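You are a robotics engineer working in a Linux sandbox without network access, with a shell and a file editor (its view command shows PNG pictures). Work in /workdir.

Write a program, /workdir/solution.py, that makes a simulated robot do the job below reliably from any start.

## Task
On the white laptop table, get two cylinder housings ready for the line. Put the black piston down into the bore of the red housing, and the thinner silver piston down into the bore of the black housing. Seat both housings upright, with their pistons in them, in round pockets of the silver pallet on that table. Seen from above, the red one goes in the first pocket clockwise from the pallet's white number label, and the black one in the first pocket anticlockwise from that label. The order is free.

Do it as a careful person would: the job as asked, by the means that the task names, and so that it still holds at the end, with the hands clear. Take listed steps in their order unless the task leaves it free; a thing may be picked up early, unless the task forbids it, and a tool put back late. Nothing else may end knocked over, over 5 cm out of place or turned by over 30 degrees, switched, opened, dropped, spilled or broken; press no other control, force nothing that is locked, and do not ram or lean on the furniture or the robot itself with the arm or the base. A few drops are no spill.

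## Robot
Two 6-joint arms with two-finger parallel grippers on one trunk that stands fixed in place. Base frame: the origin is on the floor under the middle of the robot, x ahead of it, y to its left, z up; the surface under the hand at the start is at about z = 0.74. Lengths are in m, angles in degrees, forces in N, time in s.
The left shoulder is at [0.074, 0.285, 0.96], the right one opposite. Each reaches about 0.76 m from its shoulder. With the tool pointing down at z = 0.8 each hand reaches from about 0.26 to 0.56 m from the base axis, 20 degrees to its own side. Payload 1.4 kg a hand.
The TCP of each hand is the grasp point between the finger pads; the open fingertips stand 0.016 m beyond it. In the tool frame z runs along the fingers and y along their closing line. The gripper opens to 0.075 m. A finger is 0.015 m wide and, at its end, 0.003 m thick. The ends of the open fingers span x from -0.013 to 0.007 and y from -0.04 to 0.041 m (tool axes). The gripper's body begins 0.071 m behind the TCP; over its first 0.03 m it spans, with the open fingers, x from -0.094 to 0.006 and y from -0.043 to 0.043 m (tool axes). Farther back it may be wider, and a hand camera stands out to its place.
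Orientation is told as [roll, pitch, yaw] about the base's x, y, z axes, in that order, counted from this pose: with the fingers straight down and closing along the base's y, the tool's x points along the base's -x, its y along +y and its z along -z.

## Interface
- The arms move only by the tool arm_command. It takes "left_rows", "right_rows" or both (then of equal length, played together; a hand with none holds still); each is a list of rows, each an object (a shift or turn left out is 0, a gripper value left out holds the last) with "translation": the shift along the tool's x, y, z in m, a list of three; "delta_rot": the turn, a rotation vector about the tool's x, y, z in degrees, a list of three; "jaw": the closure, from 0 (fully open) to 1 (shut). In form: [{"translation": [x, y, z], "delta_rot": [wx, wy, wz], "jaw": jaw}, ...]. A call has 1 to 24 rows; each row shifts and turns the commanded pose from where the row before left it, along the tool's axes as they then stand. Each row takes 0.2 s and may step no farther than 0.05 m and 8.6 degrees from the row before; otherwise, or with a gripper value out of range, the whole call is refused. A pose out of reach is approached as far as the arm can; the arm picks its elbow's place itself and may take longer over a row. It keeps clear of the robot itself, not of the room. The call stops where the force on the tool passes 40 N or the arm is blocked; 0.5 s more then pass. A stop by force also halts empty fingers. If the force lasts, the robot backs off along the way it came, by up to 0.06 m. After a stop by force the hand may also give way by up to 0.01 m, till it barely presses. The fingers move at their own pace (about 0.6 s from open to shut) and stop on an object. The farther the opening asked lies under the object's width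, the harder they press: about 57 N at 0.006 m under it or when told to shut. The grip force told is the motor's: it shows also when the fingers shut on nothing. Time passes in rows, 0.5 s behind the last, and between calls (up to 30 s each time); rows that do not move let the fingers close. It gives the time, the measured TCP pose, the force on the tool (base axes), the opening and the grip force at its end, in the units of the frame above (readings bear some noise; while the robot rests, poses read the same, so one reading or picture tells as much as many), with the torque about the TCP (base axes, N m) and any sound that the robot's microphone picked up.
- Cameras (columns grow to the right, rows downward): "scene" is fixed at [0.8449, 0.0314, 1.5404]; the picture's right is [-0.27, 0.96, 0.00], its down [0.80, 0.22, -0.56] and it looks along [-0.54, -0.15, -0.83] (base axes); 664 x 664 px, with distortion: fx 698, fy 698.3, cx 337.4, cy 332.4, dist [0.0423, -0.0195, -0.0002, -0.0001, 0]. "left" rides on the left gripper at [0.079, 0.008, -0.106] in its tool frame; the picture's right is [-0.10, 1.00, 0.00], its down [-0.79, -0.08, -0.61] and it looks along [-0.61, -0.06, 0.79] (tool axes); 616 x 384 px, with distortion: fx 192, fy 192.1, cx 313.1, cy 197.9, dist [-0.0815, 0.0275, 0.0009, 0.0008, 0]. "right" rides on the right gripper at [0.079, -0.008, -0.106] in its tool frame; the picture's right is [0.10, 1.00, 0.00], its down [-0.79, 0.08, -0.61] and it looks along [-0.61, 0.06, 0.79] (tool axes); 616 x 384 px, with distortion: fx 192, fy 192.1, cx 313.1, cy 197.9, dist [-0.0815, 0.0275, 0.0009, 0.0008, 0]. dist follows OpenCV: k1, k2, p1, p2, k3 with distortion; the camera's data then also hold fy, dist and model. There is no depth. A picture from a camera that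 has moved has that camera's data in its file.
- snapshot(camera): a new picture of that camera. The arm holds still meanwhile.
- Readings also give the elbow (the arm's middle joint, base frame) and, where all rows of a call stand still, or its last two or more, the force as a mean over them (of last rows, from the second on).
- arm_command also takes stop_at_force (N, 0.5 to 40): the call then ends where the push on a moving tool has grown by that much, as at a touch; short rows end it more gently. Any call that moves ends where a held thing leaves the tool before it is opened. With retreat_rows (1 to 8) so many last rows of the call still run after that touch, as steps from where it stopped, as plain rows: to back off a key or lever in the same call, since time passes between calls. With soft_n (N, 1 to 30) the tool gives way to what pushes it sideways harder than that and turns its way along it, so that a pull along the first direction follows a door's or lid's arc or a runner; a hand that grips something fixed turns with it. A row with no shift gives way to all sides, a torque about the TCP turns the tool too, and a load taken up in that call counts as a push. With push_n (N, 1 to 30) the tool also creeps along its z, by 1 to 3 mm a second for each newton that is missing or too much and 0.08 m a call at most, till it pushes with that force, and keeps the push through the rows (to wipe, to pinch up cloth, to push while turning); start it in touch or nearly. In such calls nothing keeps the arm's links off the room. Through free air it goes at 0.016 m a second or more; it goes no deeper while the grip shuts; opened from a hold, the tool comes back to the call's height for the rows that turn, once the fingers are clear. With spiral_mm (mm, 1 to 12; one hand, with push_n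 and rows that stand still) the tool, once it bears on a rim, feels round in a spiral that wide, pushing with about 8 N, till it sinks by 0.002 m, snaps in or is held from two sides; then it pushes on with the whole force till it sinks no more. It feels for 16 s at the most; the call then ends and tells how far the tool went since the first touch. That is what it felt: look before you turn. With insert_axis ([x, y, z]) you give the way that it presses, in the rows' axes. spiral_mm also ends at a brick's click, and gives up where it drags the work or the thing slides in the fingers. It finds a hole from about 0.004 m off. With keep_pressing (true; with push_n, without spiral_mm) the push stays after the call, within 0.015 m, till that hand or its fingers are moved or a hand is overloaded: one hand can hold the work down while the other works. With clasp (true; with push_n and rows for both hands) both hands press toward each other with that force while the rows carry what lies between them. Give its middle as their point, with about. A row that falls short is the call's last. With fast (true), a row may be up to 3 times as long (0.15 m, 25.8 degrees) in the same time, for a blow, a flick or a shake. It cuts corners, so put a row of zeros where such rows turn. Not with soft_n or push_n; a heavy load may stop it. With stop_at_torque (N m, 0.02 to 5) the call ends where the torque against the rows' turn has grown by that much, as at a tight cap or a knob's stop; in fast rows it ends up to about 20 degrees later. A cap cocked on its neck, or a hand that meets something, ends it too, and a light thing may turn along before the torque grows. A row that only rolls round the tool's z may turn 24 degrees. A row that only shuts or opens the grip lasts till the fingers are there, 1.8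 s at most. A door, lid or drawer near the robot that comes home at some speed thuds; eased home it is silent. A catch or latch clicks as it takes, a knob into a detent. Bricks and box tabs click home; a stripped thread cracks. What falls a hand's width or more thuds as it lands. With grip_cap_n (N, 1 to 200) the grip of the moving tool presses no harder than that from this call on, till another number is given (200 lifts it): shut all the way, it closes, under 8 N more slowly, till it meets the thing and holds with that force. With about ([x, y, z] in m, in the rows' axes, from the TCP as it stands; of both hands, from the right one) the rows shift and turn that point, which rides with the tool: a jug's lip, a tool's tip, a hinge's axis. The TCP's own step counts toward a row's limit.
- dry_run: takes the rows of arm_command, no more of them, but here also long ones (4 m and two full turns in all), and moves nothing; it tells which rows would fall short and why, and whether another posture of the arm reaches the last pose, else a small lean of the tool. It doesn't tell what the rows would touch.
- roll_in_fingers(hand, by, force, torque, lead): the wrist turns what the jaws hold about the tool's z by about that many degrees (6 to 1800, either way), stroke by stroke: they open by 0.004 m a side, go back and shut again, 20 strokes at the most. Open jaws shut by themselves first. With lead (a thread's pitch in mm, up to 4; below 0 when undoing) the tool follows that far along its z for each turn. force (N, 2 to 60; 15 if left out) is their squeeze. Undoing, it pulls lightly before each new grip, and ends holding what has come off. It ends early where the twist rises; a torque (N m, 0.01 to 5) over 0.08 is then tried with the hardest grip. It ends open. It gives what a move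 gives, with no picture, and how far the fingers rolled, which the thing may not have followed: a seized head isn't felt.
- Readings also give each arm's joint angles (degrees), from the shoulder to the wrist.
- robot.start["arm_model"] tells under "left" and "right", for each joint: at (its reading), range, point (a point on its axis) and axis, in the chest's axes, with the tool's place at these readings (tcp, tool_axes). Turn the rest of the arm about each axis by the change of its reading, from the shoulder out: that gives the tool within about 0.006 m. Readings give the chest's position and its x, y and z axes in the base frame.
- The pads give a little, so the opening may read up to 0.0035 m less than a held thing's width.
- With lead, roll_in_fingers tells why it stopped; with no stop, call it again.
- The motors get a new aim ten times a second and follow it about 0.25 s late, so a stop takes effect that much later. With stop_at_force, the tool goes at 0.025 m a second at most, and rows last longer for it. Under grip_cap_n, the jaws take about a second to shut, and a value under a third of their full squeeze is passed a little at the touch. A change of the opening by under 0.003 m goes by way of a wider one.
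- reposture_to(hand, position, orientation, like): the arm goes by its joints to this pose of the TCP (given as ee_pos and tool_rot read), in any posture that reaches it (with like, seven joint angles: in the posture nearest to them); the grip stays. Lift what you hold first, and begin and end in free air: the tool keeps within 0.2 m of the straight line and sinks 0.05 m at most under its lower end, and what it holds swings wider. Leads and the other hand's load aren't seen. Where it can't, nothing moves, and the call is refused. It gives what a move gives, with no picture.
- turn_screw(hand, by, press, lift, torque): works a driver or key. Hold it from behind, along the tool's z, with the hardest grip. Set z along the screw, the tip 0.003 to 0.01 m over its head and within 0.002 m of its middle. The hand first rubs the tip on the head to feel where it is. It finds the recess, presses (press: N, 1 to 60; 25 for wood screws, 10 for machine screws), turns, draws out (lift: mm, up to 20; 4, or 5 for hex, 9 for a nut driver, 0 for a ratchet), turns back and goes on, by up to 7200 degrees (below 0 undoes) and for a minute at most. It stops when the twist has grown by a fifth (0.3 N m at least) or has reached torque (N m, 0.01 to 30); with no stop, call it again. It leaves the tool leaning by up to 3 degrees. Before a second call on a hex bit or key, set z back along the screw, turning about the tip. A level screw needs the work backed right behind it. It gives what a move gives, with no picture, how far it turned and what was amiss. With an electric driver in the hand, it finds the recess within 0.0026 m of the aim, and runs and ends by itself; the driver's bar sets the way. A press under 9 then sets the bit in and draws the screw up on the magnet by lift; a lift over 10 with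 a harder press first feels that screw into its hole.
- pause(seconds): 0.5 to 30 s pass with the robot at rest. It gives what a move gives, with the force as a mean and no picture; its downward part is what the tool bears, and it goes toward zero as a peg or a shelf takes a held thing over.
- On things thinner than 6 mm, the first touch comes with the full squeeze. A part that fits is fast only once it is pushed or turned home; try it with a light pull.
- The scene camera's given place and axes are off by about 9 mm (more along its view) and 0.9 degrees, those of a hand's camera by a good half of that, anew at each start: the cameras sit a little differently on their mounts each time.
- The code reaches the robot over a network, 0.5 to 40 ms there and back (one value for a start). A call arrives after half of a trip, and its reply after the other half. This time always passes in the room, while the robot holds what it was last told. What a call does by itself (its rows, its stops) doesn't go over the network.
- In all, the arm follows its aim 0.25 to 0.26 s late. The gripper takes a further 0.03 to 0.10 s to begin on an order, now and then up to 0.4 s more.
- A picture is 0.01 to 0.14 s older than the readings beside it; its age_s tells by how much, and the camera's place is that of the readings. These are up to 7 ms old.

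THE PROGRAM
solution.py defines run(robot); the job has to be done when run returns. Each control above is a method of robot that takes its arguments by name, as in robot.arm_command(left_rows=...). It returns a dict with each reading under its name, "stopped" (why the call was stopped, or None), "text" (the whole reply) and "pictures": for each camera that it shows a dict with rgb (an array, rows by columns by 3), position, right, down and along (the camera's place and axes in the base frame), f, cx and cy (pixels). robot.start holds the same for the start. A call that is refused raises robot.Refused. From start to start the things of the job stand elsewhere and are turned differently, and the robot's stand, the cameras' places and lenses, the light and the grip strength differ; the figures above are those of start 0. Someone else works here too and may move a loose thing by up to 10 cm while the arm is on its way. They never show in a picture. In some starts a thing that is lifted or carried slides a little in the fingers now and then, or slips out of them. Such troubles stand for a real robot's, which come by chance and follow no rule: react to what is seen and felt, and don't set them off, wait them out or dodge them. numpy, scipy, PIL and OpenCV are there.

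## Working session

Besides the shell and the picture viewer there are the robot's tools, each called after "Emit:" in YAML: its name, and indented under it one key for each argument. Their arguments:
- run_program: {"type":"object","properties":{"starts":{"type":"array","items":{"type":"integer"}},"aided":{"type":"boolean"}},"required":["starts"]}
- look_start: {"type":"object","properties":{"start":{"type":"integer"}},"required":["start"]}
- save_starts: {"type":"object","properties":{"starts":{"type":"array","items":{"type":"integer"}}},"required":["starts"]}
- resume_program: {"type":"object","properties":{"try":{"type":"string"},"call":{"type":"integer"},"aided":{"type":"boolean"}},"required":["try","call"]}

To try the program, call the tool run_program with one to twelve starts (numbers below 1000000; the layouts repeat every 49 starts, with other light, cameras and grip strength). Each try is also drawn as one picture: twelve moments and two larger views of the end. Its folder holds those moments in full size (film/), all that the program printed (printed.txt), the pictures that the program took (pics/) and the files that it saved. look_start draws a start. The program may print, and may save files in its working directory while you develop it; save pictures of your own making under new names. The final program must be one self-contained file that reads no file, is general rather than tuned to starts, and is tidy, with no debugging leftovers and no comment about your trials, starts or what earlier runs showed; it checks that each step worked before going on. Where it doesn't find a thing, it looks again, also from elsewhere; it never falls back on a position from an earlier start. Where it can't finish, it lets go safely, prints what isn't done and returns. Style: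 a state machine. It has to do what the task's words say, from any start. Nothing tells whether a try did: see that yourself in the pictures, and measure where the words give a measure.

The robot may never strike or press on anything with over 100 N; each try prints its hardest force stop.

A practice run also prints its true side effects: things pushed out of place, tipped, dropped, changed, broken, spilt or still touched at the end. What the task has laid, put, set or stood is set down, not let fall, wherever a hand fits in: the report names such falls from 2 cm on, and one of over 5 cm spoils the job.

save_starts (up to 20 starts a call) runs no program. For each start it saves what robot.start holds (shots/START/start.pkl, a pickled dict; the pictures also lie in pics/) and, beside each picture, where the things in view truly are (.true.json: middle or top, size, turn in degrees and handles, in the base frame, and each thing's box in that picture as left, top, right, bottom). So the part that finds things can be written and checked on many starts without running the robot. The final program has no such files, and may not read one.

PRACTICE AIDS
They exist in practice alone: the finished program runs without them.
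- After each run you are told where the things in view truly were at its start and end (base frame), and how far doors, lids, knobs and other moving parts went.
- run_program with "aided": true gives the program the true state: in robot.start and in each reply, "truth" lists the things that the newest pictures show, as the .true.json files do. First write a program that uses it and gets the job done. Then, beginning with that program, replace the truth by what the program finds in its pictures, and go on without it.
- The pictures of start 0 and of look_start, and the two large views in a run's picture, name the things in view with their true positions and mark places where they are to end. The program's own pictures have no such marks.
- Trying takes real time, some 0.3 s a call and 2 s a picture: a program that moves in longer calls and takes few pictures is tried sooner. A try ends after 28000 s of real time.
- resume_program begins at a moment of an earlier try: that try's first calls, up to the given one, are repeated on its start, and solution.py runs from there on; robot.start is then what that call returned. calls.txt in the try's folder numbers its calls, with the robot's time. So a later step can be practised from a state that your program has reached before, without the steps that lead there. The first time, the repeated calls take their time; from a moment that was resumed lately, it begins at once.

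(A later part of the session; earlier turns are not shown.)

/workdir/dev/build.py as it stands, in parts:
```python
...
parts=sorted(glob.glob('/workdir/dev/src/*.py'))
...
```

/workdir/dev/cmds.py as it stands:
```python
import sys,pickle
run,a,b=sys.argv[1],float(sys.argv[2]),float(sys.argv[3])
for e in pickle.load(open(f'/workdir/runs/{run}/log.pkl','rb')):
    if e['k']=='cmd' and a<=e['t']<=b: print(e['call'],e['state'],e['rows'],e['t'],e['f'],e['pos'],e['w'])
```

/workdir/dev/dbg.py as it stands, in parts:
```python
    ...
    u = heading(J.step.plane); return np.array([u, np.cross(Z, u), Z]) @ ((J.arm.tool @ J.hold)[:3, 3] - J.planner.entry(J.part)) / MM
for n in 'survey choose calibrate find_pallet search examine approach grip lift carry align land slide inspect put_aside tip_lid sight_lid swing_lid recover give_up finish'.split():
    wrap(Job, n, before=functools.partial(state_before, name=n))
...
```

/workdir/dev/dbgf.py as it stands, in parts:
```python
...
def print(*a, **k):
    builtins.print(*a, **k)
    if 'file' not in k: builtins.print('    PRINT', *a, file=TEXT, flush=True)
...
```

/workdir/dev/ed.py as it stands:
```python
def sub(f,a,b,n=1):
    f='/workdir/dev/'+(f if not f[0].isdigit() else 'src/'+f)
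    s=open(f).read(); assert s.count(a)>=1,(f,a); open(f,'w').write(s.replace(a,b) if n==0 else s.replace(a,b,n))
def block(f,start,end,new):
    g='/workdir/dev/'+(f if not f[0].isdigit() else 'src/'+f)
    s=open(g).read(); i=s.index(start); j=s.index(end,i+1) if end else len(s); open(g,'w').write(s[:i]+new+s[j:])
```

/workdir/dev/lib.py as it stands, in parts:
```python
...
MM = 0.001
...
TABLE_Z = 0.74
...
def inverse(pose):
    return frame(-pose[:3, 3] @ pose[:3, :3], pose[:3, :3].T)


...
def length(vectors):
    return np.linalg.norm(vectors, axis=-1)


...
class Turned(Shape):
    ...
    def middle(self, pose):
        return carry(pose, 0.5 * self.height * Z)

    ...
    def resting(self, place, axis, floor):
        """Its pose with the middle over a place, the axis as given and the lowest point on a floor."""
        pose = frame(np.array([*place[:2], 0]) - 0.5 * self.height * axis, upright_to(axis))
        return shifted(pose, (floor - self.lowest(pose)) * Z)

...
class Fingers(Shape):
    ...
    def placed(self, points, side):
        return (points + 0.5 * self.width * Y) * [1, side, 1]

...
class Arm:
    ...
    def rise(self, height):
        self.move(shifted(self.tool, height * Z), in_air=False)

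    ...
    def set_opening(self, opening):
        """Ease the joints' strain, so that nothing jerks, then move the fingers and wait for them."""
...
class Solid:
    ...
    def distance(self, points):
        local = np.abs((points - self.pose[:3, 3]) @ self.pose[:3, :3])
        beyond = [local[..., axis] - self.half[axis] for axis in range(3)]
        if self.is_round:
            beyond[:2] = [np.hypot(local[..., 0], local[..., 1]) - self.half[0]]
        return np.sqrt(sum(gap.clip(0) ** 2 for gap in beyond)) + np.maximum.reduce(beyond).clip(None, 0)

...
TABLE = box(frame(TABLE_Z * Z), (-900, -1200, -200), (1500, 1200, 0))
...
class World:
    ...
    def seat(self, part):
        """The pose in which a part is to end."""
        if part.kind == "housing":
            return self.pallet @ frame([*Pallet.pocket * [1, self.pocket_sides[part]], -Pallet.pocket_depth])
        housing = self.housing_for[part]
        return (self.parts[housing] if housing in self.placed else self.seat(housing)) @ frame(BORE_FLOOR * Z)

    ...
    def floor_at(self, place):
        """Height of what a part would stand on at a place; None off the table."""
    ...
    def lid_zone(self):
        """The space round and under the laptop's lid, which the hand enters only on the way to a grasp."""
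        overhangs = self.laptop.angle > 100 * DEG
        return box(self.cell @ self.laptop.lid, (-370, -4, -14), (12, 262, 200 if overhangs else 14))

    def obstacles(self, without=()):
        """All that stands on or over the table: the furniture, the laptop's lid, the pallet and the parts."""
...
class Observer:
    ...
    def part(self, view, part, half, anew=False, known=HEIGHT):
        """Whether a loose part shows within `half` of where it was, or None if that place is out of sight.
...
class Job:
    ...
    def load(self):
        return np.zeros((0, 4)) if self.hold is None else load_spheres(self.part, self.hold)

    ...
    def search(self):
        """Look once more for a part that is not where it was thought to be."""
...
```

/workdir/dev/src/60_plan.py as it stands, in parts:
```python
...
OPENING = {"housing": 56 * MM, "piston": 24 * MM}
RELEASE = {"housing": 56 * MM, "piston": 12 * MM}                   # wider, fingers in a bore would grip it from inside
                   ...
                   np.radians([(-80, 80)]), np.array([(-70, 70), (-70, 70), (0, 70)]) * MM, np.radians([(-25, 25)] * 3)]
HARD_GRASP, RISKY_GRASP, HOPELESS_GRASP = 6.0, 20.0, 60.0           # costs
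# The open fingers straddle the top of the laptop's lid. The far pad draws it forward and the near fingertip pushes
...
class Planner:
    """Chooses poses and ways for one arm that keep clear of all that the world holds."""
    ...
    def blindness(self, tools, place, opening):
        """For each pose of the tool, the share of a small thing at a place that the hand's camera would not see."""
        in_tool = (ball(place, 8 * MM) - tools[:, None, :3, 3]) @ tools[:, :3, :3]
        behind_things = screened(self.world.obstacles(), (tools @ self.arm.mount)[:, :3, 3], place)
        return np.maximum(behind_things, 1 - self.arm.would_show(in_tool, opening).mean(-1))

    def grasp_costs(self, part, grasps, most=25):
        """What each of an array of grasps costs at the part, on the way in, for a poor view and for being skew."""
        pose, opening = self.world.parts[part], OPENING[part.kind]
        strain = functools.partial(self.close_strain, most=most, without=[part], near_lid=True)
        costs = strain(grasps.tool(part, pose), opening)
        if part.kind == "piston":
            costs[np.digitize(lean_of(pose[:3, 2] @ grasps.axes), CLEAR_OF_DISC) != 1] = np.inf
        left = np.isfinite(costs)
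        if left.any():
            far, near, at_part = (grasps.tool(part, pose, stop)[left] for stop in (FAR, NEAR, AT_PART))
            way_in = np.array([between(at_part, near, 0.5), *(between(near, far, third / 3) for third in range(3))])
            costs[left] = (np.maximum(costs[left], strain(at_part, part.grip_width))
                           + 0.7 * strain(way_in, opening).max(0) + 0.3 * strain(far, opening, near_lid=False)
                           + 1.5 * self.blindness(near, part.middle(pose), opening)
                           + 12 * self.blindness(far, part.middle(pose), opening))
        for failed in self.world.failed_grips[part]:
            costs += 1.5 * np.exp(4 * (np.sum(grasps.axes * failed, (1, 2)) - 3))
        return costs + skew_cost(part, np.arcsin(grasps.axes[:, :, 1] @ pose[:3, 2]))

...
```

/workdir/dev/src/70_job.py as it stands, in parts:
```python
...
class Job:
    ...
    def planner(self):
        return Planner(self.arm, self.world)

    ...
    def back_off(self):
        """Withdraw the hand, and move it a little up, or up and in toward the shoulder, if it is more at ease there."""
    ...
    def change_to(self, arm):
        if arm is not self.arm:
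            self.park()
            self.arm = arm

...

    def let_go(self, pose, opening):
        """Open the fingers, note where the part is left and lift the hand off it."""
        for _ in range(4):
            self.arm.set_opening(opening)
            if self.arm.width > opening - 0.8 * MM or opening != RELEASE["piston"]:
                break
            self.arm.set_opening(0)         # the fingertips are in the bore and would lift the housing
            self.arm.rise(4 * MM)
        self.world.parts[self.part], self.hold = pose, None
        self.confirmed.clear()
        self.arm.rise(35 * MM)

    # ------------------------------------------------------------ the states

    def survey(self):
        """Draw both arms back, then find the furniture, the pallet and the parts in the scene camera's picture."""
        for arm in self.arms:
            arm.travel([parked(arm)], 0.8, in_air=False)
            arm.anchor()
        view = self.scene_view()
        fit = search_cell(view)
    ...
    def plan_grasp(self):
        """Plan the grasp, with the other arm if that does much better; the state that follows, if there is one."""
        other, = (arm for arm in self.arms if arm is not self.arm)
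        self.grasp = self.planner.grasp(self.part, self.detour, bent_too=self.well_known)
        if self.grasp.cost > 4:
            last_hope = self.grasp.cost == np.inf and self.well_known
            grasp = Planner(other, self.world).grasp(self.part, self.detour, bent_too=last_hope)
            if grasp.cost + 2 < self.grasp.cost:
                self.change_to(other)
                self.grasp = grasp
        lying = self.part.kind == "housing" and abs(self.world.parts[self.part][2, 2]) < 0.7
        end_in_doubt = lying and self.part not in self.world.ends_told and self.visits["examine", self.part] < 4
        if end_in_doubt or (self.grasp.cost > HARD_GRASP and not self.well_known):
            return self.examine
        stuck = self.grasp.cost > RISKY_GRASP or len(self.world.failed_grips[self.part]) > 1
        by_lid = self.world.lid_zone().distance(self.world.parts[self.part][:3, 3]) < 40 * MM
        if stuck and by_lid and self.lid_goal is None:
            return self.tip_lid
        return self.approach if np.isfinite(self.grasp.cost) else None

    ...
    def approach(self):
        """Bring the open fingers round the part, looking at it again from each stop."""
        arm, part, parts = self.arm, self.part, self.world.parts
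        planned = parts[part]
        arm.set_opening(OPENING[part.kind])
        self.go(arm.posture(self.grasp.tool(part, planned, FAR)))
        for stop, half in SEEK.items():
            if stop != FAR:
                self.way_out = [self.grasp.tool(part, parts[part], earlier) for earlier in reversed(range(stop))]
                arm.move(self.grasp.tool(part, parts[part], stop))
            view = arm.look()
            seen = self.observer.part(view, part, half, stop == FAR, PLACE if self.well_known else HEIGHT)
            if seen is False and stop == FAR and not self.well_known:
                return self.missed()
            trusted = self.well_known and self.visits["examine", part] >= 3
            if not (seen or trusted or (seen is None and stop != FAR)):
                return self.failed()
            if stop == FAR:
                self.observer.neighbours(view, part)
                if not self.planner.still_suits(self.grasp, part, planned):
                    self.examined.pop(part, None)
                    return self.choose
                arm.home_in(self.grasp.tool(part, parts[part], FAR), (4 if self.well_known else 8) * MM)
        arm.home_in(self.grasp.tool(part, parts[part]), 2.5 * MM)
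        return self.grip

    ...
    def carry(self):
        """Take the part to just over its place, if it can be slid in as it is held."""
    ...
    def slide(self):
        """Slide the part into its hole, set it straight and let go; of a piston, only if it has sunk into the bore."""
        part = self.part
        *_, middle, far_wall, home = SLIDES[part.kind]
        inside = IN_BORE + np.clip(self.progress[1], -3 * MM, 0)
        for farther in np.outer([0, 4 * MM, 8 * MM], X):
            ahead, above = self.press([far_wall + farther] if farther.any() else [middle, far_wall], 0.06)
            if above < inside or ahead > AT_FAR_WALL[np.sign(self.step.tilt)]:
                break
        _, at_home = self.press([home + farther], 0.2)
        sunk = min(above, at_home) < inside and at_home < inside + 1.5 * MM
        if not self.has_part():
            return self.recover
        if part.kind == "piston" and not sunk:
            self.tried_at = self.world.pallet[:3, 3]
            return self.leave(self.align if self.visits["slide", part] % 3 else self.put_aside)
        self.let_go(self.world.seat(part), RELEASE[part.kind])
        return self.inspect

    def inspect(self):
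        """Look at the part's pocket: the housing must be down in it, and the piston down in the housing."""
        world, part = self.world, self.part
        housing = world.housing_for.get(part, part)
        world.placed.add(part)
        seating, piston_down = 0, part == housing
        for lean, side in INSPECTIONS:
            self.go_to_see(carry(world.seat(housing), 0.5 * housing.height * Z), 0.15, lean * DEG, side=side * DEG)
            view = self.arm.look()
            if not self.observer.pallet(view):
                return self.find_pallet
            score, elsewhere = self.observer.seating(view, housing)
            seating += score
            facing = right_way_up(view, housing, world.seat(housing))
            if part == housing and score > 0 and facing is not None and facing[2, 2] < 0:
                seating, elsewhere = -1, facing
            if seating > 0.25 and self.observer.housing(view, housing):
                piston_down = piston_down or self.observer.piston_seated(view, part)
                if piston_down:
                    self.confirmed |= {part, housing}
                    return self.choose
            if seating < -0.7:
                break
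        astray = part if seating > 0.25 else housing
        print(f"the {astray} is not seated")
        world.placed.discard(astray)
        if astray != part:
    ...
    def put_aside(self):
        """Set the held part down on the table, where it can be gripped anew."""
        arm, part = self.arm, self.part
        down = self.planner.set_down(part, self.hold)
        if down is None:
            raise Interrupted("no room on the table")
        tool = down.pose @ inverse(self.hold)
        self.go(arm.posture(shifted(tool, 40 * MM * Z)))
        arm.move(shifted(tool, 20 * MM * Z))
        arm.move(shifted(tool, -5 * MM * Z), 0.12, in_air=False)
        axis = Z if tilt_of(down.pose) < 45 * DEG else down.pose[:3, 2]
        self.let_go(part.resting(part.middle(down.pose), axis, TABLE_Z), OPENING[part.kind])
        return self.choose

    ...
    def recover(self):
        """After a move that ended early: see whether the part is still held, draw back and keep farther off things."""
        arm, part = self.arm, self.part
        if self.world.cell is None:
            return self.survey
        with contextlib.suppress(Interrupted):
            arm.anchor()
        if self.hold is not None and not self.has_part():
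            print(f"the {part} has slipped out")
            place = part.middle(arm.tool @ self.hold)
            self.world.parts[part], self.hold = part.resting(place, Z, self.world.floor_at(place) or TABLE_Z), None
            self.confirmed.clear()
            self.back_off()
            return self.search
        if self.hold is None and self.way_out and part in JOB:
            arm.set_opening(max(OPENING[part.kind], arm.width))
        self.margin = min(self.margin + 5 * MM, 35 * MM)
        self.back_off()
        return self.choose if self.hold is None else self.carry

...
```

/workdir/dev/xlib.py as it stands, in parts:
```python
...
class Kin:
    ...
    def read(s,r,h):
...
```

```bash
cd /workdir/dev; cat > q12.py <<'EOF'
import glob,re,numpy as np,pickle
rows=[]
for p in sorted(glob.glob('/workdir/runs/0[23][0-9]_*/log.txt')):
    run=p.split('/')[-2]
    if int(run[:3])<21 or run[:3] in('025','026','029'): continue
    B=re.split(r'\n(?= *[\d.]+ c\d+ )',open(p).read())
    st=[b.split()[2] for b in B]
    for i,b in enumerate(B):
        if st[i]=='slide' and 'piston' in b.split('\n')[0] and i+1<len(B) and st[i+1] in('inspect','recover'):
            P=lambda b:[np.array(m.split(),float) for m in re.findall(r'pressed to \[([^\]]*)\]',b)]
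            fh=re.search(r'finger height ([\d.]+)',B[i-2])
            if not fh or not P(b): continue
            calls=int(B[i+1].split()[1][1:])-int(b.split()[1][1:])-len(P(b))
            w=float(re.search(r' w([\d.]+)',B[i+1])[1])
            rows.append((run,b.split()[3],float(fh[1]),P(b)[-1][2],P(b)[-1][0],calls,w))
for col in('silver','black'):
    R=[r for r in rows if r[1]==col]
    t=np.array([r[2]+r[3] for r in R]);print(col,len(R),'tip height pct',np.percentile(t,[0,5,25,50,75,100]).round(1),'finger height',np.percentile([r[2] for r in R],[0,5,25,50,75,100]).round(1))
    print(' overshoot',np.percentile([-r[3]-min(10,max(r[2]-2,7.5)) for r in R],[0,25,50,75,95,100]).round(1))
    for r in sorted(R,key=lambda r:r[2]+r[3]):
        if r[2]+r[3]<1.2 or r[5]>5 or abs(r[6]-12)>.3: print('  ',r[0],'fh %.1f above %.1f tip %.1f ahead %.1f calls %d w %.1f'%(r[2],r[3],r[2]+r[3],r[4],r[5],r[6]))
EOF
python q12.py; awk '/^ *[0-9.]+ c[0-9]+/{t=$1} t>=200&&t<=275' ../runs/034_start17/log.txt | grep -v correct | cut -c1-200 | head -60; cat > /tmp/v.py <<'EOF'
import pickle,numpy as np
last=None
for e in pickle.load(open('/workdir/runs/034_start17/log.pkl','rb')):
    if e['k']=='look' and e['truth']:
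        c=[np.round(t['centre'],3).tolist() for t in e['truth'] if t['name']=='large-bore housing' and t['centre'][1]<-.32]
        if c and c!=last: print(e['n'],e['t'],e['state'],c,'model',np.round(e['parts'].get('silver housing',np.zeros((4,4)))[:3,3],3)); last=c
EOF
python /tmp/v.py; python cmds.py 034_start17 205 275
```

```text
silver 103 tip height pct [-3.  -0.9  0.3  1.3  3.2 11.1] finger height [ 8.2  9.6 11.  12.2 13.  17.8]
 overshoot [-7.5 -0.4  1.1  2.   3.7  6. ]
   032_start176 fh 10.4 above -13.4 tip -3.0 ahead -0.3 calls 9 w 12.2
   023_start29 fh 9.6 above -11.6 tip -2.0 ahead 0.6 calls 9 w 12.6
   032_start172 fh 10.8 above -12.5 tip -1.7 ahead -0.0 calls 9 w 12.3
   022_start25 fh 12.6 above -13.7 tip -1.1 ahead -0.2 calls 9 w 12.2
   033_start193 fh 10.3 above -11.3 tip -1.0 ahead 1.5 calls 3 w 12.4
   034_start199 fh 8.9 above -9.8 tip -0.9 ahead 1.3 calls 3 w 12.1
   030_start164 fh 12.2 above -13.0 tip -0.8 ahead 0.6 calls 3 w 12.2
   031_start47 fh 12.7 above -13.4 tip -0.7 ahead 0.8 calls 3 w 12.1
   031_start43 fh 11.7 above -12.3 tip -0.6 ahead 1.5 calls 3 w 12.3
   021_start11 fh 15.4 above -16.0 tip -0.6 ahead -2.0 calls 15 w 12.4
   032_start175 fh 11.5 above -12.0 tip -0.5 ahead 1.2 calls 3 w 12.1
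   032_start178 fh 13.8 above -14.3 tip -0.5 ahead 1.7 calls 3 w 12.4
   034_start17 fh 10.6 above -11.1 tip -0.5 ahead 1.8 calls 3 w 12.7
   028_start170 fh 11.6 above -12.0 tip -0.4 ahead 2.2 calls 15 w 12.1
   034_start196 fh 12.3 above -12.7 tip -0.4 ahead 1.6 calls 4 w 0.1
   034_start202 fh 10.8 above -11.2 tip -0.4 ahead 1.3 calls 25 w 7.1
   023_start47 fh 11.7 above -12.0 tip -0.3 ahead 1.5 calls 9 w 12.3
   027_start158 fh 12.7 above -13.0 tip -0.3 ahead -0.3 calls 3 w 12.3
   028_start168 fh 11.6 above -11.9 tip -0.3 ahead 1.9 calls 3 w 12.5
   032_start171 fh 10.6 above -10.7 tip -0.1 ahead 0.6 calls 3 w 12.5
   034_start154 fh 13.0 above -13.1 tip -0.1 ahead 3.6 calls 3 w 12.2
   021_start23 fh 12.8 above -12.8 tip 0.0 ahead 0.8 calls 9 w 12.0
   032_start180 fh 9.2 above -9.1 tip 0.1 ahead 1.0 calls 13 w 12.2
   024_start13 fh 10.6 above -10.4 tip 0.2 ahead 0.9 calls 3 w 12.3
   028_start166 fh 10.3 above -10.1 tip 0.2 ahead 4.0 calls 3 w 12.1
   028_start162 fh 10.6 above -10.3 tip 0.3 ahead 2.0 calls 3 w 12.1
   031_start46 fh 12.3 above -12.0 tip 0.3 ahead 0.7 calls 3 w 12.1
   034_start195 fh 11.7 above -11.3 tip 0.4 ahead 0.7 calls 3 w 12.1
   023_start40 fh 10.8 above -10.3 tip 0.5 ahead 0.6 calls 3 w 12.4
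   023_start37 fh 12.4 above -11.8 tip 0.6 ahead 0.1 calls 3 w 12.0
   032_start174 fh 12.0 above -11.4 tip 0.6 ahead 1.1 calls 3 w 12.6
   033_start183 fh 10.9 above -10.3 tip 0.6 ahead 0.3 calls 3 w 12.5
   033_start187 fh 12.4 above -11.8 tip 0.6 ahead 1.9 calls 3 w 12.3
   028_start165 fh 13.1 above -12.4 tip 0.7 ahead -1.3 calls 3 w 12.1
   028_start163 fh 10.8 above -10.1 tip 0.7 ahead 0.9 calls 3 w 12.4
   021_start16 fh 10.7 above -9.9 tip 0.8 ahead 0.2 calls 3 w 12.2
   033_start192 fh 10.6 above -9.8 tip 0.8 ahead 0.9 calls 3 w 12.2
   034_start197 fh 12.7 above -11.9 tip 0.8 ahead 1.6 calls 3 w 12.2
   027_start153 fh 11.5 above -10.7 tip 0.8 ahead 1.6 calls 3 w 11.6
   032_start177 fh 11.3 above -10.5 tip 0.8 ahead 4.4 calls 3 w 12.3
   027_start147 fh 11.7 above -10.8 tip 0.9 ahead 0.7 calls 3 w 12.3
   023_start46 fh 8.2 above -7.3 tip 0.9 ahead 1.5 calls 3 w 12.3
   024_start19 fh 14.3 above -13.3 tip 1.0 ahead 0.5 calls 3 w 12.2
   024_start24 fh 10.7 above -9.7 tip 1.0 ahead 2.0 calls 3 w 12.4
   033_start184 fh 11.6 above -10.6 tip 1.0 ahead 0.5 calls 3 w 12.1
   034_start198 fh 12.0 above -11.0 tip 1.0 ahead -0.3 calls 3 w 12.1
   027_start148 fh 12.1 above -10.9 tip 1.2 ahead 1.8 calls 3 w 12.4
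   028_start160 fh 11.5 above -10.3 tip 1.2 ahead 0.3 calls 3 w 12.3
   032_start181 fh 12.7 above -11.5 tip 1.2 ahead 0.9 calls 3 w 12.4
   024_start27 fh 9.4 above -8.2 tip 1.2 ahead 1.9 calls 3 w 12.4
   033_start191 fh 12.6 above -11.3 tip 1.3 ahead 2.4 calls 3 w 12.5
   032_start182 fh 10.4 above -9.1 tip 1.3 ahead -0.4 calls 3 w 12.4
   021_start13 fh 11.9 above -10.4 tip 1.5 ahead -1.4 calls 3 w 12.3
   028_start161 fh 13.0 above -11.4 tip 1.6 ahead 0.6 calls 3 w 12.3
   030_start152 fh 12.1 above -10.3 tip 1.8 ahead 1.8 calls 3 w 12.7
   033_start194 fh 12.7 above -10.9 tip 1.8 ahead -0.1 calls 3 w 11.3
   032_start179 fh 9.9 above -7.9 tip 2.0 ahead 1.4 calls 3 w 12.4
   024_start0 fh 14.2 above -11.6 tip 2.6 ahead 0.8 calls 3 w 12.6
   024_start16 fh 13.4 above -10.8 tip 2.6 ahead 0.5 calls 3 w 12.3
   034_start200 fh 12.1 above -9.5 tip 2.6 ahead 1.1 calls 3 w 12.4
   027_start150 fh 14.2 above -11.4 tip 2.8 ahead 1.1 calls 3 w 12.4
   033_start186 fh 11.1 above -8.3 tip 2.8 ahead 1.2 calls 3 w 12.4
   023_start43 fh 13.7 above -10.8 tip 2.9 ahead 0.4 calls 3 w 12.5
   028_start159 fh 10.1 above -7.2 tip 2.9 ahead -0.3 calls 3 w 12.3
   024_start2 fh 12.3 above -9.3 tip 3.0 ahead 0.2 calls 3 w 12.6
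   027_start149 fh 9.6 above -6.5 tip 3.1 ahead 1.0 calls 3 w 12.4
   034_start189 fh 14.3 above -11.2 tip 3.1 ahead -1.4 calls 3 w 12.4
   028_start167 fh 11.6 above -8.1 tip 3.5 ahead 1.4 calls 3 w 12.5
   031_start152 fh 13.3 above -9.6 tip 3.7 ahead 2.2 calls 3 w 12.3
   028_start169 fh 12.5 above -8.6 tip 3.9 ahead 0.9 calls 3 w 12.6
   027_start154 fh 12.6 above -8.5 tip 4.1 ahead 2.2 calls 3 w 12.4
   021_start22 fh 12.2 above -7.9 tip 4.3 ahead 0.6 calls 3 w 12.5
   027_start151 fh 12.2 above -7.9 tip 4.3 ahead 1.7 calls 3 w 12.4
   023_start42 fh 11.9 above -6.8 tip 5.1 ahead 2.1 calls 3 w 12.4
   021_start9 fh 11.4 above -6.0 tip 5.4 ahead 1.1 calls 3 w 12.3
   033_start190 fh 17.3 above -11.1 tip 6.2 ahead 1.7 calls 3 w 12.4
   030_start5 fh 15.7 above -9.2 tip 6.5 ahead 1.7 calls 3 w 12.4
   031_start17 fh 17.6 above -11.0 tip 6.6 ahead 1.2 calls 3 w 12.3
   021_start47 fh 13.0 above -5.8 tip 7.2 ahead -3.3 calls 3 w 12.4
   031_start42 fh 14.6 above -6.9 tip 7.7 ahead 2.8 calls 3 w 12.4
black 107 tip height pct [-0.3  1.   2.6  3.6  4.9  9.2] finger height [ 7.3  9.5 11.4 12.5 13.3 17.7]
 overshoot [-4.  -1.8 -1.  -0.   1.3  2.8]
   033_start191 fh 12.5 above -12.8 tip -0.3 ahead 0.4 calls 3 w 12.5
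   031_start47 fh 12.1 above -11.9 tip 0.2 ahead 1.4 calls 3 w 12.5
   032_start178 fh 12.3 above -11.8 tip 0.5 ahead 1.3 calls 3 w 11.9
   033_start187 fh 11.0 above -10.2 tip 0.8 ahead 1.3 calls 3 w 12.4
   028_start159 fh 12.3 above -11.3 tip 1.0 ahead 0.7 calls 3 w 12.5
   034_start189 fh 12.3 above -11.3 tip 1.0 ahead -3.0 calls 3 w 12.3
   033_start193 fh 8.8 above -7.8 tip 1.0 ahead 2.9 calls 3 w 12.5
   028_start166 fh 8.0 above -6.9 tip 1.1 ahead 2.5 calls 3 w 12.2
   034_start42 fh 7.3 above -6.2 tip 1.1 ahead 1.0 calls 3 w 11.5
   023_start40 fh 11.2 above -9.9 tip 1.3 ahead 0.6 calls 3 w 12.5
   032_start182 fh 11.3 above -10.0 tip 1.3 ahead 0.8 calls 3 w 12.3
   032_start177 fh 11.6 above -9.9 tip 1.7 ahead 1.8 calls 3 w 11.6
   023_start47 fh 13.1 above -11.2 tip 1.9 ahead -1.4 calls 3 w 12.3
   024_start2 fh 11.0 above -9.1 tip 1.9 ahead 0.8 calls 3 w 12.5
   034_start202 fh 11.3 above -9.2 tip 2.1 ahead 2.2 calls 3 w 12.3
   033_start185 fh 13.0 above -10.8 tip 2.2 ahead 0.7 calls 3 w 12.3
   034_start196 fh 12.1 above -9.9 tip 2.2 ahead 1.3 calls 3 w 12.3
   021_start23 fh 8.4 above -6.0 tip 2.4 ahead 0.9 calls 3 w 12.7
   023_start42 fh 12.0 above -9.6 tip 2.4 ahead 0.3 calls 3 w 12.4
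   027_start157 fh 11.9 above -9.4 tip 2.5 ahead 1.6 calls 3 w 12.5
   021_start47 fh 13.9 above -11.3 tip 2.6 ahead 3.6 calls 3 w 12.3
   033_start183 fh 11.0 above -8.2 tip 2.8 ahead 1.4 calls 3 w 12.5
   030_start17 fh 10.7 above -7.7 tip 3.0 ahead 2.5 calls 3 w 12.3
   031_start43 fh 12.1 above -9.1 tip 3.0 ahead 2.0 calls 3 w 12.5
   033_start188 fh 11.9 above -8.9 tip 3.0 ahead 0.3 calls 3 w 12.5
   033_start192 fh 11.5 above -8.5 tip 3.0 ahead 1.0 calls 3 w 12.3
   028_start168 fh 10.3 above -7.2 tip 3.1 ahead 0.7 calls 3 w 12.5
   024_start0 fh 12.3 above -9.2 tip 3.1 ahead 1.4 calls 3 w 12.3
   031_start8 fh 12.3 above -9.2 tip 3.1 ahead 2.1 calls 3 w 12.3
   027_start154 fh 13.2 above -10.0 tip 3.2 ahead 3.0 calls 3 w 12.4
   032_start176 fh 10.1 above -6.9 tip 3.2 ahead 1.8 calls 3 w 12.4
   034_start17 fh 10.9 above -7.7 tip 3.2 ahead 2.2 calls 3 w 12.3
   034_start197 fh 15.4 above -12.2 tip 3.2 ahead 0.8 calls 3 w 12.4
   027_start150 fh 12.5 above -9.2 tip 3.3 ahead 2.4 calls 3 w 12.3
   027_start156 fh 13.5 above -10.2 tip 3.3 ahead 1.2 calls 3 w 12.4
   028_start161 fh 13.1 above -9.7 tip 3.4 ahead 0.9 calls 3 w 12.3
   031_start152 fh 10.0 above -6.6 tip 3.4 ahead 1.5 calls 3 w 12.3
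   021_start9 fh 12.6 above -9.0 tip 3.6 ahead 0.7 calls 3 w 12.3
   032_start181 fh 12.7 above -9.1 tip 3.6 ahead 0.5 calls 3 w 12.6
   023_start45 fh 9.3 above -5.7 tip 3.6 ahead 2.4 calls 3 w 12.4
   021_start11 fh 15.5 above -11.7 tip 3.8 ahead 1.2 calls 3 w 12.4
   030_start5 fh 11.2 above -7.3 tip 3.9 ahead 1.9 calls 3 w 12.5
   024_start21 fh 13.3 above -9.4 tip 3.9 ahead 1.2 calls 3 w 12.5
   030_start164 fh 10.4 above -6.5 tip 3.9 ahead 1.9 calls 3 w 12.4
   021_start15 fh 9.1 above -5.1 tip 4.0 ahead 1.8 calls 3 w 12.4
   024_start24 fh 13.2 above -9.1 tip 4.1 ahead 1.9 calls 3 w 12.3
   024_start27 fh 13.3 above -9.2 tip 4.1 ahead 1.0 calls 3 w 11.4
   021_start20 fh 12.9 above -8.6 tip 4.3 ahead 1.8 calls 3 w 12.5
   032_start179 fh 12.3 above -7.9 tip 4.4 ahead 2.4 calls 3 w 12.3
   031_start201 fh 12.7 above -8.2 tip 4.5 ahead 3.1 calls 3 w 12.5
   023_start17 fh 14.0 above -9.4 tip 4.6 ahead 2.4 calls 3 w 12.4
   021_start22 fh 9.8 above -5.2 tip 4.6 ahead 2.4 calls 3 w 12.3
   032_start174 fh 13.2 above -8.5 tip 4.7 ahead 1.6 calls 3 w 12.3
   028_start162 fh 12.9 above -8.1 tip 4.8 ahead 2.1 calls 3 w 12.4
   030_start152 fh 11.7 above -6.8 tip 4.9 ahead 3.0 calls 3 w 12.3
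   034_start43 fh 14.6 above -9.6 tip 5.0 ahead 1.9 calls 3 w 12.4
   021_start21 fh 12.7 above -7.4 tip 5.3 ahead 1.9 calls 3 w 12.3
   023_start37 fh 14.7 above -9.2 tip 5.5 ahead 0.6 calls 3 w 12.4
   027_start152 fh 13.9 above -8.3 tip 5.6 ahead 1.6 calls 3 w 12.3
   028_start167 fh 13.8 above -8.2 tip 5.6 ahead 1.4 calls 3 w 12.4
   023_start39 fh 13.1 above -7.3 tip 5.8 ahead 1.8 calls 3 w 12.3
   027_start151 fh 12.1 above -6.3 tip 5.8 ahead 1.9 calls 3 w 12.4
   032_start172 fh 13.3 above -7.5 tip 5.8 ahead 2.4 calls 3 w 12.4
   028_start169 fh 15.2 above -9.0 tip 6.2 ahead 1.9 calls 3 w 12.6
   034_start195 fh 12.2 above -6.0 tip 6.2 ahead 0.2 calls 3 w 12.4
   021_start13 fh 14.0 above -7.6 tip 6.4 ahead 2.5 calls 3 w 12.4
   021_start16 fh 14.1 above -7.4 tip 6.7 ahead 1.4 calls 3 w 12.3
   024_start4 fh 13.1 above -6.2 tip 6.9 ahead -0.2 calls 3 w 12.4
   023_start46 fh 16.3 above -9.0 tip 7.3 ahead 2.3 calls 3 w 12.3
 200.3 c83 choose silver piston r w55.7 q[ 1. 29. 95. 48. 32. 77.] cpu96
 200.3 c83 examine silver piston r w55.7 q[ 1. 29. 95. 48. 32. 77.] cpu99
    look 24 right
      fit silver piston x1 merit 0.91 sup 0.42 seen 1.00 ev 20 z 739.2 tilt 2.4
      fit silver piston x1 merit 0.91 sup 0.42 seen 1.00 ev 20 z 739.2 tilt 2.4
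      fit silver piston x48 merit 0.88 sup 0.38 seen 1.00 ev 16 z 742.0 tilt 5.3
    part True moved [ 1.1 -2.1  0. ] tilt 0
      fit silver housing x1 merit 1.02 sup 0.58 seen 1.00 ev 50 z 736.6 tilt 0.6
    laptop moved [ 0.3 -9.  -0.3]
 207.6 c85 choose silver piston r w55.7 q[-4. 28. 90. 53. 22. 72.] cpu101
 207.6 c85 approach silver piston r w55.7 q[-4. 28. 90. 53. 22. 72.] cpu163
    grasp cost 9.1 lean -17 skew -5 far [41.5 78.4 31.8] at [ 474.7 -429.1  740. ] tilt 0
    look 25 right
      fit silver piston x1 merit 0.77 sup 0.49 seen 0.99 ev 23 z 734.3 tilt 1.3
      fit silver piston x1 merit 0.77 sup 0.49 seen 0.99 ev 23 z 734.3 tilt 1.3
      fit silver piston x48 merit 0.83 sup 0.56 seen 0.61 ev 17 z 735.3 tilt 28.0
    part True moved [-0.1  0.   0. ] tilt 0
      fit silver housing x1 merit 1.11 sup 0.70 seen 1.00 ev 58 z 744.4 tilt 1.6
    look 26 right
      fit silver piston x1 merit 0.03 sup 0.04 seen 1.00 ev -12 z 739.8 tilt 0.3
    part None moved [0. 0. 0.] tilt 0
    look 27 right
      fit silver piston x1 merit 0.03 sup 0.03 seen 0.64 ev -8 z 740.2 tilt 0.6
    part None moved [0. 0. 0.] tilt 0
 258.7 c100 grip silver piston r w24.1 q[ -7.  65.  59.  64.  13. -42.] cpu165
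    grasp error (tool) [-0.2 -0.  -3. ]
 262.2 c103 lift silver piston r w7.2 q[ -7.  65.  59.  65.  13. -42.] cpu165
    look 28 right
    hold [-6.   0.3 32. ] lean -15.8 change [-0.   0.3 -0.1] 1.8   
 265.0 c106 carry silver piston r w7.2 q[  3.  61.  59.  62.  13. -40.] cpu165
 265.0 c106 put_aside silver piston r w7.2 q[  3.  61.  59.  62.  13. -40.] cpu165
 273.8 c112 choose silver piston r w24.5 q[  9.  56.  68.  66.  10. -49.] cpu166
 273.8 c112 approach silver piston r w24.5 q[  9.  56.  68.  66.  10. -49.] cpu167
    grasp cost 0.0 lean 35 skew 0 far [ 0.  0. 60.] at [ 474.5 -302.   740. ] tilt 0
    look 29 right
      fit silver piston x1 merit 1.06 sup 0.55 seen 1.00 ev 32 z 737.5 tilt 0.7
      fit silver piston x1 merit 1.06 sup 0.55 seen 1.00 ev 32 z 737.5 tilt 0.7
      fit silver piston x48 merit 1.07 sup 0.56 seen 1.00 ev 32 z 738.0 tilt 0.6
    part True moved [ 6.3 -2.5  0. ] tilt 0
      fit silver housing x1 merit 0.13 sup 0.17 seen 1.00 ev -4 z 734.5 tilt 2.0
    look 30 right
      fit silver piston x1 merit 1.06 sup 0.52 seen 1.00 ev 29 z 739.8 tilt 1.5
    part True moved [-0.6  0.1  0. ] tilt 0
    look 31 right
      fit silver piston x1 merit 0.98 sup 0.49 seen 1.00 ev 28 z 740.8 tilt 0.6
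    part True moved [-0.5 -0.1  0. ] tilt 0
1 47.2 calibrate [[0.516, -0.375, 0.752]] model [ 0.516 -0.379  0.74 ]
28 265.0 lift [[0.542, -0.352, 0.752]] model [ 0.514 -0.383  0.74 ]
84 examine 4 207.6 [2.9, 0.1, 0.1] [0.4731, -0.3507, 0.8916] 0.0557
86 approach 1 238.3 [-2.1, -0.8, -1.2] [0.4727, -0.3507, 0.8915] 0.0557
87 approach 1 240.0 [-2.5, 0.2, -0.5] [0.4725, -0.3501, 0.8926] 0.0262
88 approach 1 241.3 [-2.8, -0.3, -1.1] [0.4725, -0.3501, 0.8926] 0.0239
89 approach 24 246.7 [1.7, 0.4, 0.0] [0.506, -0.3428, 0.8225] 0.0239
90 approach 6 248.4 [-1.3, 0.7, 0.1] [0.522, -0.3433, 0.8046] 0.0239
92 approach 2 250.7 [-1.7, -1.6, 1.0] [0.5188, -0.3398, 0.79] 0.0239
93 approach 2 251.7 [-6.3, -1.2, -1.5] [0.518, -0.3412, 0.7964] 0.0239
94 approach 12 254.6 [-3.4, 0.6, 0.7] [0.488, -0.4112, 0.7878] 0.0239
96 approach 4 256.0 [1.7, 0.8, 1.2] [0.4771, -0.4193, 0.7612] 0.0239
98 approach 2 257.1 [-1.7, 0.7, 1.0] [0.4818, -0.4195, 0.7655] 0.0239
99 approach 1 257.8 [11.4, -0.1, -1.9] [0.476, -0.4197, 0.7595] 0.0238
100 approach 2 258.7 [-3.2, 0.1, 0.0] [0.4803, -0.4193, 0.7656] 0.0241
101 grip 1 259.4 [0.3, -0.2, -1.0] [0.48, -0.419, 0.7646] 0.0241
102 grip 1 261.4 [-0.5, -1.0, -0.6] [0.4783, -0.419, 0.7649] 0.0072
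103 grip 1 262.2 [-0.2, -0.4, 0.2] [0.4783, -0.419, 0.7649] 0.0072
104 lift 3 263.3 [0.4, -0.9, -1.7] [0.4855, -0.4108, 0.7875] 0.0072
105 lift 6 265.0 [-3.1, -0.7, -0.9] [0.515, -0.3392, 0.7893] 0.0072
107 put_aside 7 268.0 [9.3, 1.7, -1.9] [0.4771, -0.2951, 0.8038] 0.0072
108 put_aside 3 269.1 [1.3, 0.8, 1.7] [0.4769, -0.2929, 0.789] 0.0072
109 put_aside 6 270.8 [-3.3, -0.7, 2.9] [0.4751, -0.2935, 0.7637] 0.0072
110 put_aside 1 271.6 [2.2, -0.6, -0.5] [0.4754, -0.294, 0.7651] 0.0072
111 put_aside 1 272.5 [2.2, 0.2, -0.6] [0.476, -0.2938, 0.7645] 0.0245
112 put_aside 4 273.8 [-5.3, -1.9, -1.6] [0.4765, -0.293, 0.7998] 0.0245
```

```bash
cd /workdir/dev; cat > q13.py <<'EOF'
import glob,re,numpy as np
for p in sorted(glob.glob('/workdir/runs/0[23][0-9]_*/log.txt')):
    run=p.split('/')[-2]
    if int(run[:3])<21 or run[:3] in('025','026','029'): continue
    B=re.split(r'\n(?= *[\d.]+ c\d+ )',open(p).read())
    st=[b.split()[2] for b in B]
    for i,b in enumerate(B):
        if st[i]=='approach':
            m=re.search(r'grasp cost ([\d.]+) lean (-?\d+) skew (-?\d+) far \[([^\]]*)\] at (\[[^\]]*\]) tilt (\d+)',b)
            far=np.linalg.norm(np.array(m[4].split(),float))
            if abs(far-60)>.3 or float(m[1])>12: print(run,*b.split()[3:5],'BENT' if abs(far-60)>.3 else 'straight',m[1],m[2],m[3],m[5],m[6],*st[i+1:i+4],'lid' if 'swing_lid' in st[:i] else '')
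EOF
python q13.py | sed 's/  */ /g'
```

```text
021_start47 silver piston BENT 8.5 -24 -12 [ 430.5 -416.4 740. ] 0 grip lift carry 
023_start17 silver piston BENT 8.5 -17 -6 [ 475.7 -429.4 740. ] 0 grip examine search 
023_start42 silver piston BENT 13.5 -24 -13 [ 515.7 -384.5 740. ] 0 grip lift carry 
023_start43 silver piston BENT 18.7 -20 -25 [ 510.4 -475.9 740. ] 0 grip lift carry 
023_start46 silver piston BENT 14.5 -20 -21 [ 495.6 -497.4 740. ] 0 search search choose 
023_start46 silver piston BENT 14.2 -21 -21 [ 494.3 -493.8 740. ] 0 search choose examine 
023_start46 silver piston BENT 14.5 -20 -22 [ 494.7 -493.5 740. ] 0 grip examine search 
023_start47 silver piston BENT 13.1 -24 -18 [ 433.6 -420.3 740. ] 0 grip lift carry 
024_start19 black piston BENT 20.1 -129 -2 [375.4 26.6 794.7] 115 grip examine choose 
024_start19 black piston BENT 21.7 -128 -1 [376.5 27.6 794.4] 114 grip examine choose 
024_start19 black piston BENT 13.5 76 17 [376.3 29.4 794.5] 114 grip examine choose 
024_start19 black piston straight 24.1 75 -16 [360.9 23.2 794.8] 115 grip examine search 
024_start4 silver piston BENT 18.6 -128 -9 [ 329.2 -184.3 752.7] 112 search search search 
024_start6 red housing BENT 12.4 100 -0 [ 533.4 -150.7 759.9] 89 grip lift carry 
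028_start164 silver piston BENT 8.0 -16 -6 [ 464.9 -420.5 740. ] 0 grip examine search 
028_start164 silver piston BENT 12.8 -52 -2 [ 678.7 -445.8 748.2] 95 choose approach choose 
028_start164 silver piston BENT 21.2 -61 5 [ 681.8 -451.6 752.1] 110 choose approach grip 
030_start164 silver piston BENT 8.2 -17 -4 [ 464.5 -419.4 740. ] 0 grip examine search 
030_start17 silver piston BENT 9.1 -19 -6 [ 476.4 -431.1 740. ] 0 grip lift carry 
031_start17 silver piston straight 16.0 35 -35 [ 475.6 -431.6 740. ] 0 grip lift carry 
031_start42 silver piston straight 26.2 40 -45 [ 517.2 -383.2 740. ] 0 grip examine choose 
031_start42 silver piston straight 58.3 5 -45 [ 510.2 -380.4 740. ] 0 examine choose tip_lid 
032_start178 black piston BENT 17.2 57 -36 [ 771.8 -154.2 740. ] 0 grip lift carry 
033_start185 silver piston BENT 55.6 -69 -66 [684.3 303.8 748.3] 96 choose give_up choose 
033_start189 silver piston BENT 33.6 119 2 [519.1 122.4 810.4] 101 choose examine search lid
033_start189 black piston BENT 11.3 55 -30 [731.4 -31.7 740. ] 0 examine choose approach lid
033_start194 silver piston BENT 10.1 -25 -10 [ 425.8 -406.6 740. ] 0 examine choose approach 
033_start194 silver piston BENT 6.8 -6 -18 [ 429. -406.8 740. ] 0 examine search search 
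034_start17 silver piston BENT 9.1 -17 -5 [ 474.7 -429.1 740. ] 0 grip lift carry 
034_start189 black piston BENT 11.9 55 -31 [733.3 -33.1 740. ] 0 examine choose approach lid
034_start42 silver piston BENT 13.4 -20 -14 [ 516.3 -385.1 740. ] 0 grip lift carry 
034_start42 black piston BENT 12.3 55 -31 [723.8 -48.9 740. ] 0 examine choose approach 
034_start43 silver piston BENT 18.3 -19 -25 [ 509. -474.1 740. ] 0 grip examine search 
```

```bash
cd /workdir/dev; grep -n "^def inverse" -A8 src/10_kinematics.py; grep -n "^def carry" -A5 src/10_kinematics.py; grep -n "^def between" -A6 src/10_kinematics.py; cat > /tmp/e.py <<'EOF'
from ed import *
block('70_job.py', '    def let_go(self, pose, opening):', '    # ------------------------------------------------------------ the states', '''    def note_loose(self, pose):
        """Note that the part has left the hand, and where it is."""
        self.world.parts[self.part], self.hold = pose, None
        self.confirmed.clear()

    def note_placed(self):
        """Note that the part should now be in its place, which is still to be seen."""
        self.note_loose(self.world.seat(self.part))
        self.world.placed.add(self.part)

''')
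sub('70_job.py', '''        self.let_go(self.world.seat(part), RELEASE[part.kind])
        return self.inspect
''', '''        return self.release

    def release(self):
        """Let go of the part in its hole and lift the hand off it."""
        arm, opening = self.arm, RELEASE[self.part.kind]
        arm.set_opening(opening)
        self.note_placed()
        for _ in range(3):
            if self.part.kind == "piston" and arm.width < opening - 0.3 * MM:
                arm.set_opening(arm.width - MM)     # the fingertips are in the bore and would lift the housing
                arm.rise(6 * MM)
                arm.set_opening(opening)
        arm.rise(35 * MM)
        return self.inspect
''')
sub('70_job.py', '"""Slide the part into its hole, set it straight and let go; of a piston, only if it has sunk into the bore."""', '"""Slide the part into its hole and set it straight; a piston must then have sunk into the bore."""')
sub('70_job.py', '''        world.placed.add(part)
        seating, piston_down''', '''        seating, piston_down''')
sub('70_job.py', '''        self.let_go(part.resting(part.middle(down.pose), axis, TABLE_Z), OPENING[part.kind])
''', '''        arm.set_opening(OPENING[part.kind])
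        self.note_loose(part.resting(part.middle(down.pose), axis, TABLE_Z))
        arm.rise(35 * MM)
''')
sub('70_job.py', '''            self.world.parts[part], self.hold = part.resting(place, Z, self.world.floor_at(place) or TABLE_Z), None
            self.confirmed.clear()
            self.back_off()
            return self.search
''', '''            if length((place - self.world.seat(part)[:3, 3])[:2]) < 20 * MM:
                self.note_placed()
            else:
                self.note_loose(part.resting(place, Z, self.world.floor_at(place) or TABLE_Z))
            self.back_off()
            return self.inspect if part in self.world.placed else self.search
''')
block('70_job.py', '        other, = (arm for arm in self.arms if arm is not self.arm)', '        return self.approach if np.isfinite', '''        world, part = self.world, self.part
        other, = (arm for arm in self.arms if arm is not self.arm)
        by_lid = self.lid_goal is None and world.lid_zone().distance(world.parts[part][:3, 3]) < 40 * MM
        bent_too = self.well_known and not by_lid
        self.grasp = self.planner.grasp(part, self.detour, bent_too)
        if self.grasp.cost > 4:
            grasp = Planner(other, world).grasp(part, self.detour, bent_too and self.grasp.cost == np.inf)
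            if grasp.cost + 2 < self.grasp.cost:
                self.change_to(other)
                self.grasp = grasp
        lying = part.kind == "housing" and abs(world.parts[part][2, 2]) < 0.7
        end_in_doubt = lying and part not in world.ends_told and self.visits["examine", part] < 4
        if end_in_doubt or (self.grasp.cost > HARD_GRASP and not self.well_known):
            return self.examine
        if by_lid and (self.grasp.cost > RISKY_GRASP or len(world.failed_grips[part]) > 1):
            return self.tip_lid
''')
sub('60_plan.py', "6.0, 20.0, 60.0           # costs", "6.0, 12.0, 60.0           # costs")
sub('60_plan.py', '''    def grasp_costs(self, part, grasps, most=25):
        """What each of an array of grasps costs at the part, on the way in, for a poor view and for being skew."""
''', '''    def brushing(self, part, motions):
        """For each motion of a part from where it rests, the cost of how much nearer that brings it to other things."""
        foot = carry(self.world.parts[part], 0.5 * part.cylinders[0][2] * Z)
        near = [solid for solid in self.world.obstacles([part]) if solid.distance(foot) < 0.15]
        nearer = [min(solid.distance(foot), part.radius + 4 * MM) - solid.distance(carry(motions, foot))
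                  for solid in [TABLE, *near]]
        return 3 * (np.max(nearer, 0).clip(0) / (4 * MM)) ** 2

    def grasp_costs(self, part, grasps, most=25):
        """What each of an array of grasps costs at the part, on the way in and out, for a poor view and if skew."""
''')
sub('60_plan.py', '''                           + 1.5 * self.blindness(near''', '''                           + self.brushing(part, np.r_[way_in, far[None]] @ inverse(at_part)).max(0)
                           + 1.5 * self.blindness(near''')
EOF
PYTHONPATH=.:$PYTHONPATH python /tmp/e.py; sed -i 's/land slide inspect/land slide release inspect/' dbg.py; python build.py dbg.py --job; python lint.py | grep -v attrs; cat pl.py; cat ed.py; cat force2.py
```

```text
undefined set()
unused ['__str__']
lines 2402 long 0
from d4 import *
class Fake:
    Refused=Exception
    def __init__(s,k): s.start=load(k)
def world_of(s):
    cam,cell,pal=C[s];T=truth(s);W=World();W.cell=shifted(room(T),.74*Z) if 'laptop lid' in T else cell
    if 'carrier pallet' in T: t=T['carrier pallet'][0];W.pallet=frame([*t['centre'][:2],.781],turn(t['yaw']*DEG*Z))
    else: W.pallet=levelled(pal,.781)
    v=View(load(s)['pictures']['scene'],cam)
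    for p,t in true_parts(T).items():
        ax=Z
        if t['tilt']>8:
            f=search_part(v,p,np.array(t['centre']),.03,TABLE_Z,lambda p:True);ax=f.pose[:3,2]
        W.parts[p]=p.resting(t['centre'],ax,TABLE_Z)
    return W
def plan_all(s):
    W=world_of(s);R=Fake(s);arms=[Arm(R,'right'),Arm(R,'left')];o=f'{s:2d}';t0=time.time()
    base=arms[s==38].base;order=sorted((RED_HOUSING,BLACK_HOUSING),key=lambda p:-length((W.seat(p)[:3,3]-base)[:2]))+[BLACK_PISTON,SILVER_PISTON]
    for p in order:
        for A in (arms[::-1] if s==38 else arms):
            P=Planner(A,W);g=P.grasp(p)
            if g: break
        o+=f" |{p.colour[0]}{p.kind[0]}{'L' if A.side=='left' else ''} "
        if not g: o+='NONE'
        else:
            pose=W.parts[p];T=g.tool(p,pose);H=squared_up(p,inverse(T)@pose);sl=P.slide(p,H);q=solve_joints(A.base,T)/DEG
            sk=np.arcsin(T[:3,1]@pose[:3,2])/DEG
            o+=f"c{g.cost:.1f} l{lean_of(H[:3,2])/DEG:.0f}"+(f" y{q[4]:.0f},{q[5]:.0f}" if abs(q[4])+abs(q[5])>30 else '')+(f" sk{sk:.0f}" if abs(sk)>3 else '')+(' b' if g.bite<.004 else '')
            if sl and sl.cost<DETOUR_COST+1: o+=(f" t{sl.tilt/DEG:.0f}" if round(sl.tilt/DEG) not in(8,20) else '')+(f" s{(sl.spin-sl.plane)/DEG:.0f}" if abs(sl.spin-sl.plane)>.1 else '')
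            else: d=P.set_down(p,H);o+=f" DOWN t{tilt_of(d.pose)/DEG:.0f}"
        W.parts[p]=W.seat(p)
    print(o,f'{time.time()-t0:.0f}s',flush=True)
if __name__=='__main__':
    for s in (range(int(sys.argv[1]),49,2) if len(sys.argv)==2 else map(int,sys.argv[2:])): plan_all(s)
def sub(f,a,b,n=1):
    f='/workdir/dev/'+(f if not f[0].isdigit() else 'src/'+f)
    s=open(f).read(); assert s.count(a)>=1,(f,a); open(f,'w').write(s.replace(a,b) if n==0 else s.replace(a,b,n))
def block(f,start,end,new):
    g='/workdir/dev/'+(f if not f[0].isdigit() else 'src/'+f)
    s=open(g).read(); i=s.index(start); j=s.index(end,i+1) if end else len(s); open(g,'w').write(s[:i]+new+s[j:])
# ---- forced faults (development only): let parts slip out
FORCED = set()
def pick(J):
    r = np.random.default_rng(int(abs(J.robot.start['right_ee_pos'][0]) * 1e4))
    return {JOB[r.integers(2)]: r.integers(3), JOB[2 + r.integers(2)]: r.integers(3)}
def drop(J):
    FORCED.add(J.part); A = J.arm
    say('    FORCED drop', J.part, (A.tool @ J.hold)[:3, 3] / MM)
    A.play([{'jaw': float(1 - (J.part.grip_width + 5 * MM) / FULL_OPEN)}]); A.play([{}] * 2); A.play([{'jaw': 1.0}])
    raise Interrupted('forced')
_lift, _align, _go = Job.lift, Job.align, Job.go
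def lift(J):
    if J.part not in FORCED and pick(J).get(J.part) == 0:
        J.arm.move(J.way_out.pop(0), .4); drop(J)
    return _lift(J)
def align(J):
    if J.part not in FORCED and pick(J).get(J.part) == 2: drop(J)
    return _align(J)
def go(J, goal):
    if J.hold is not None and J.part not in FORCED and pick(J).get(J.part) == 1:
        p = J.planner.way(goal, J.margin, J.load); J.arm.travel(p[:max(1, len(p) // 2)], .6); drop(J)
    return _go(J, goal)
Job.lift, Job.align, Job.go = lift, align, go
```

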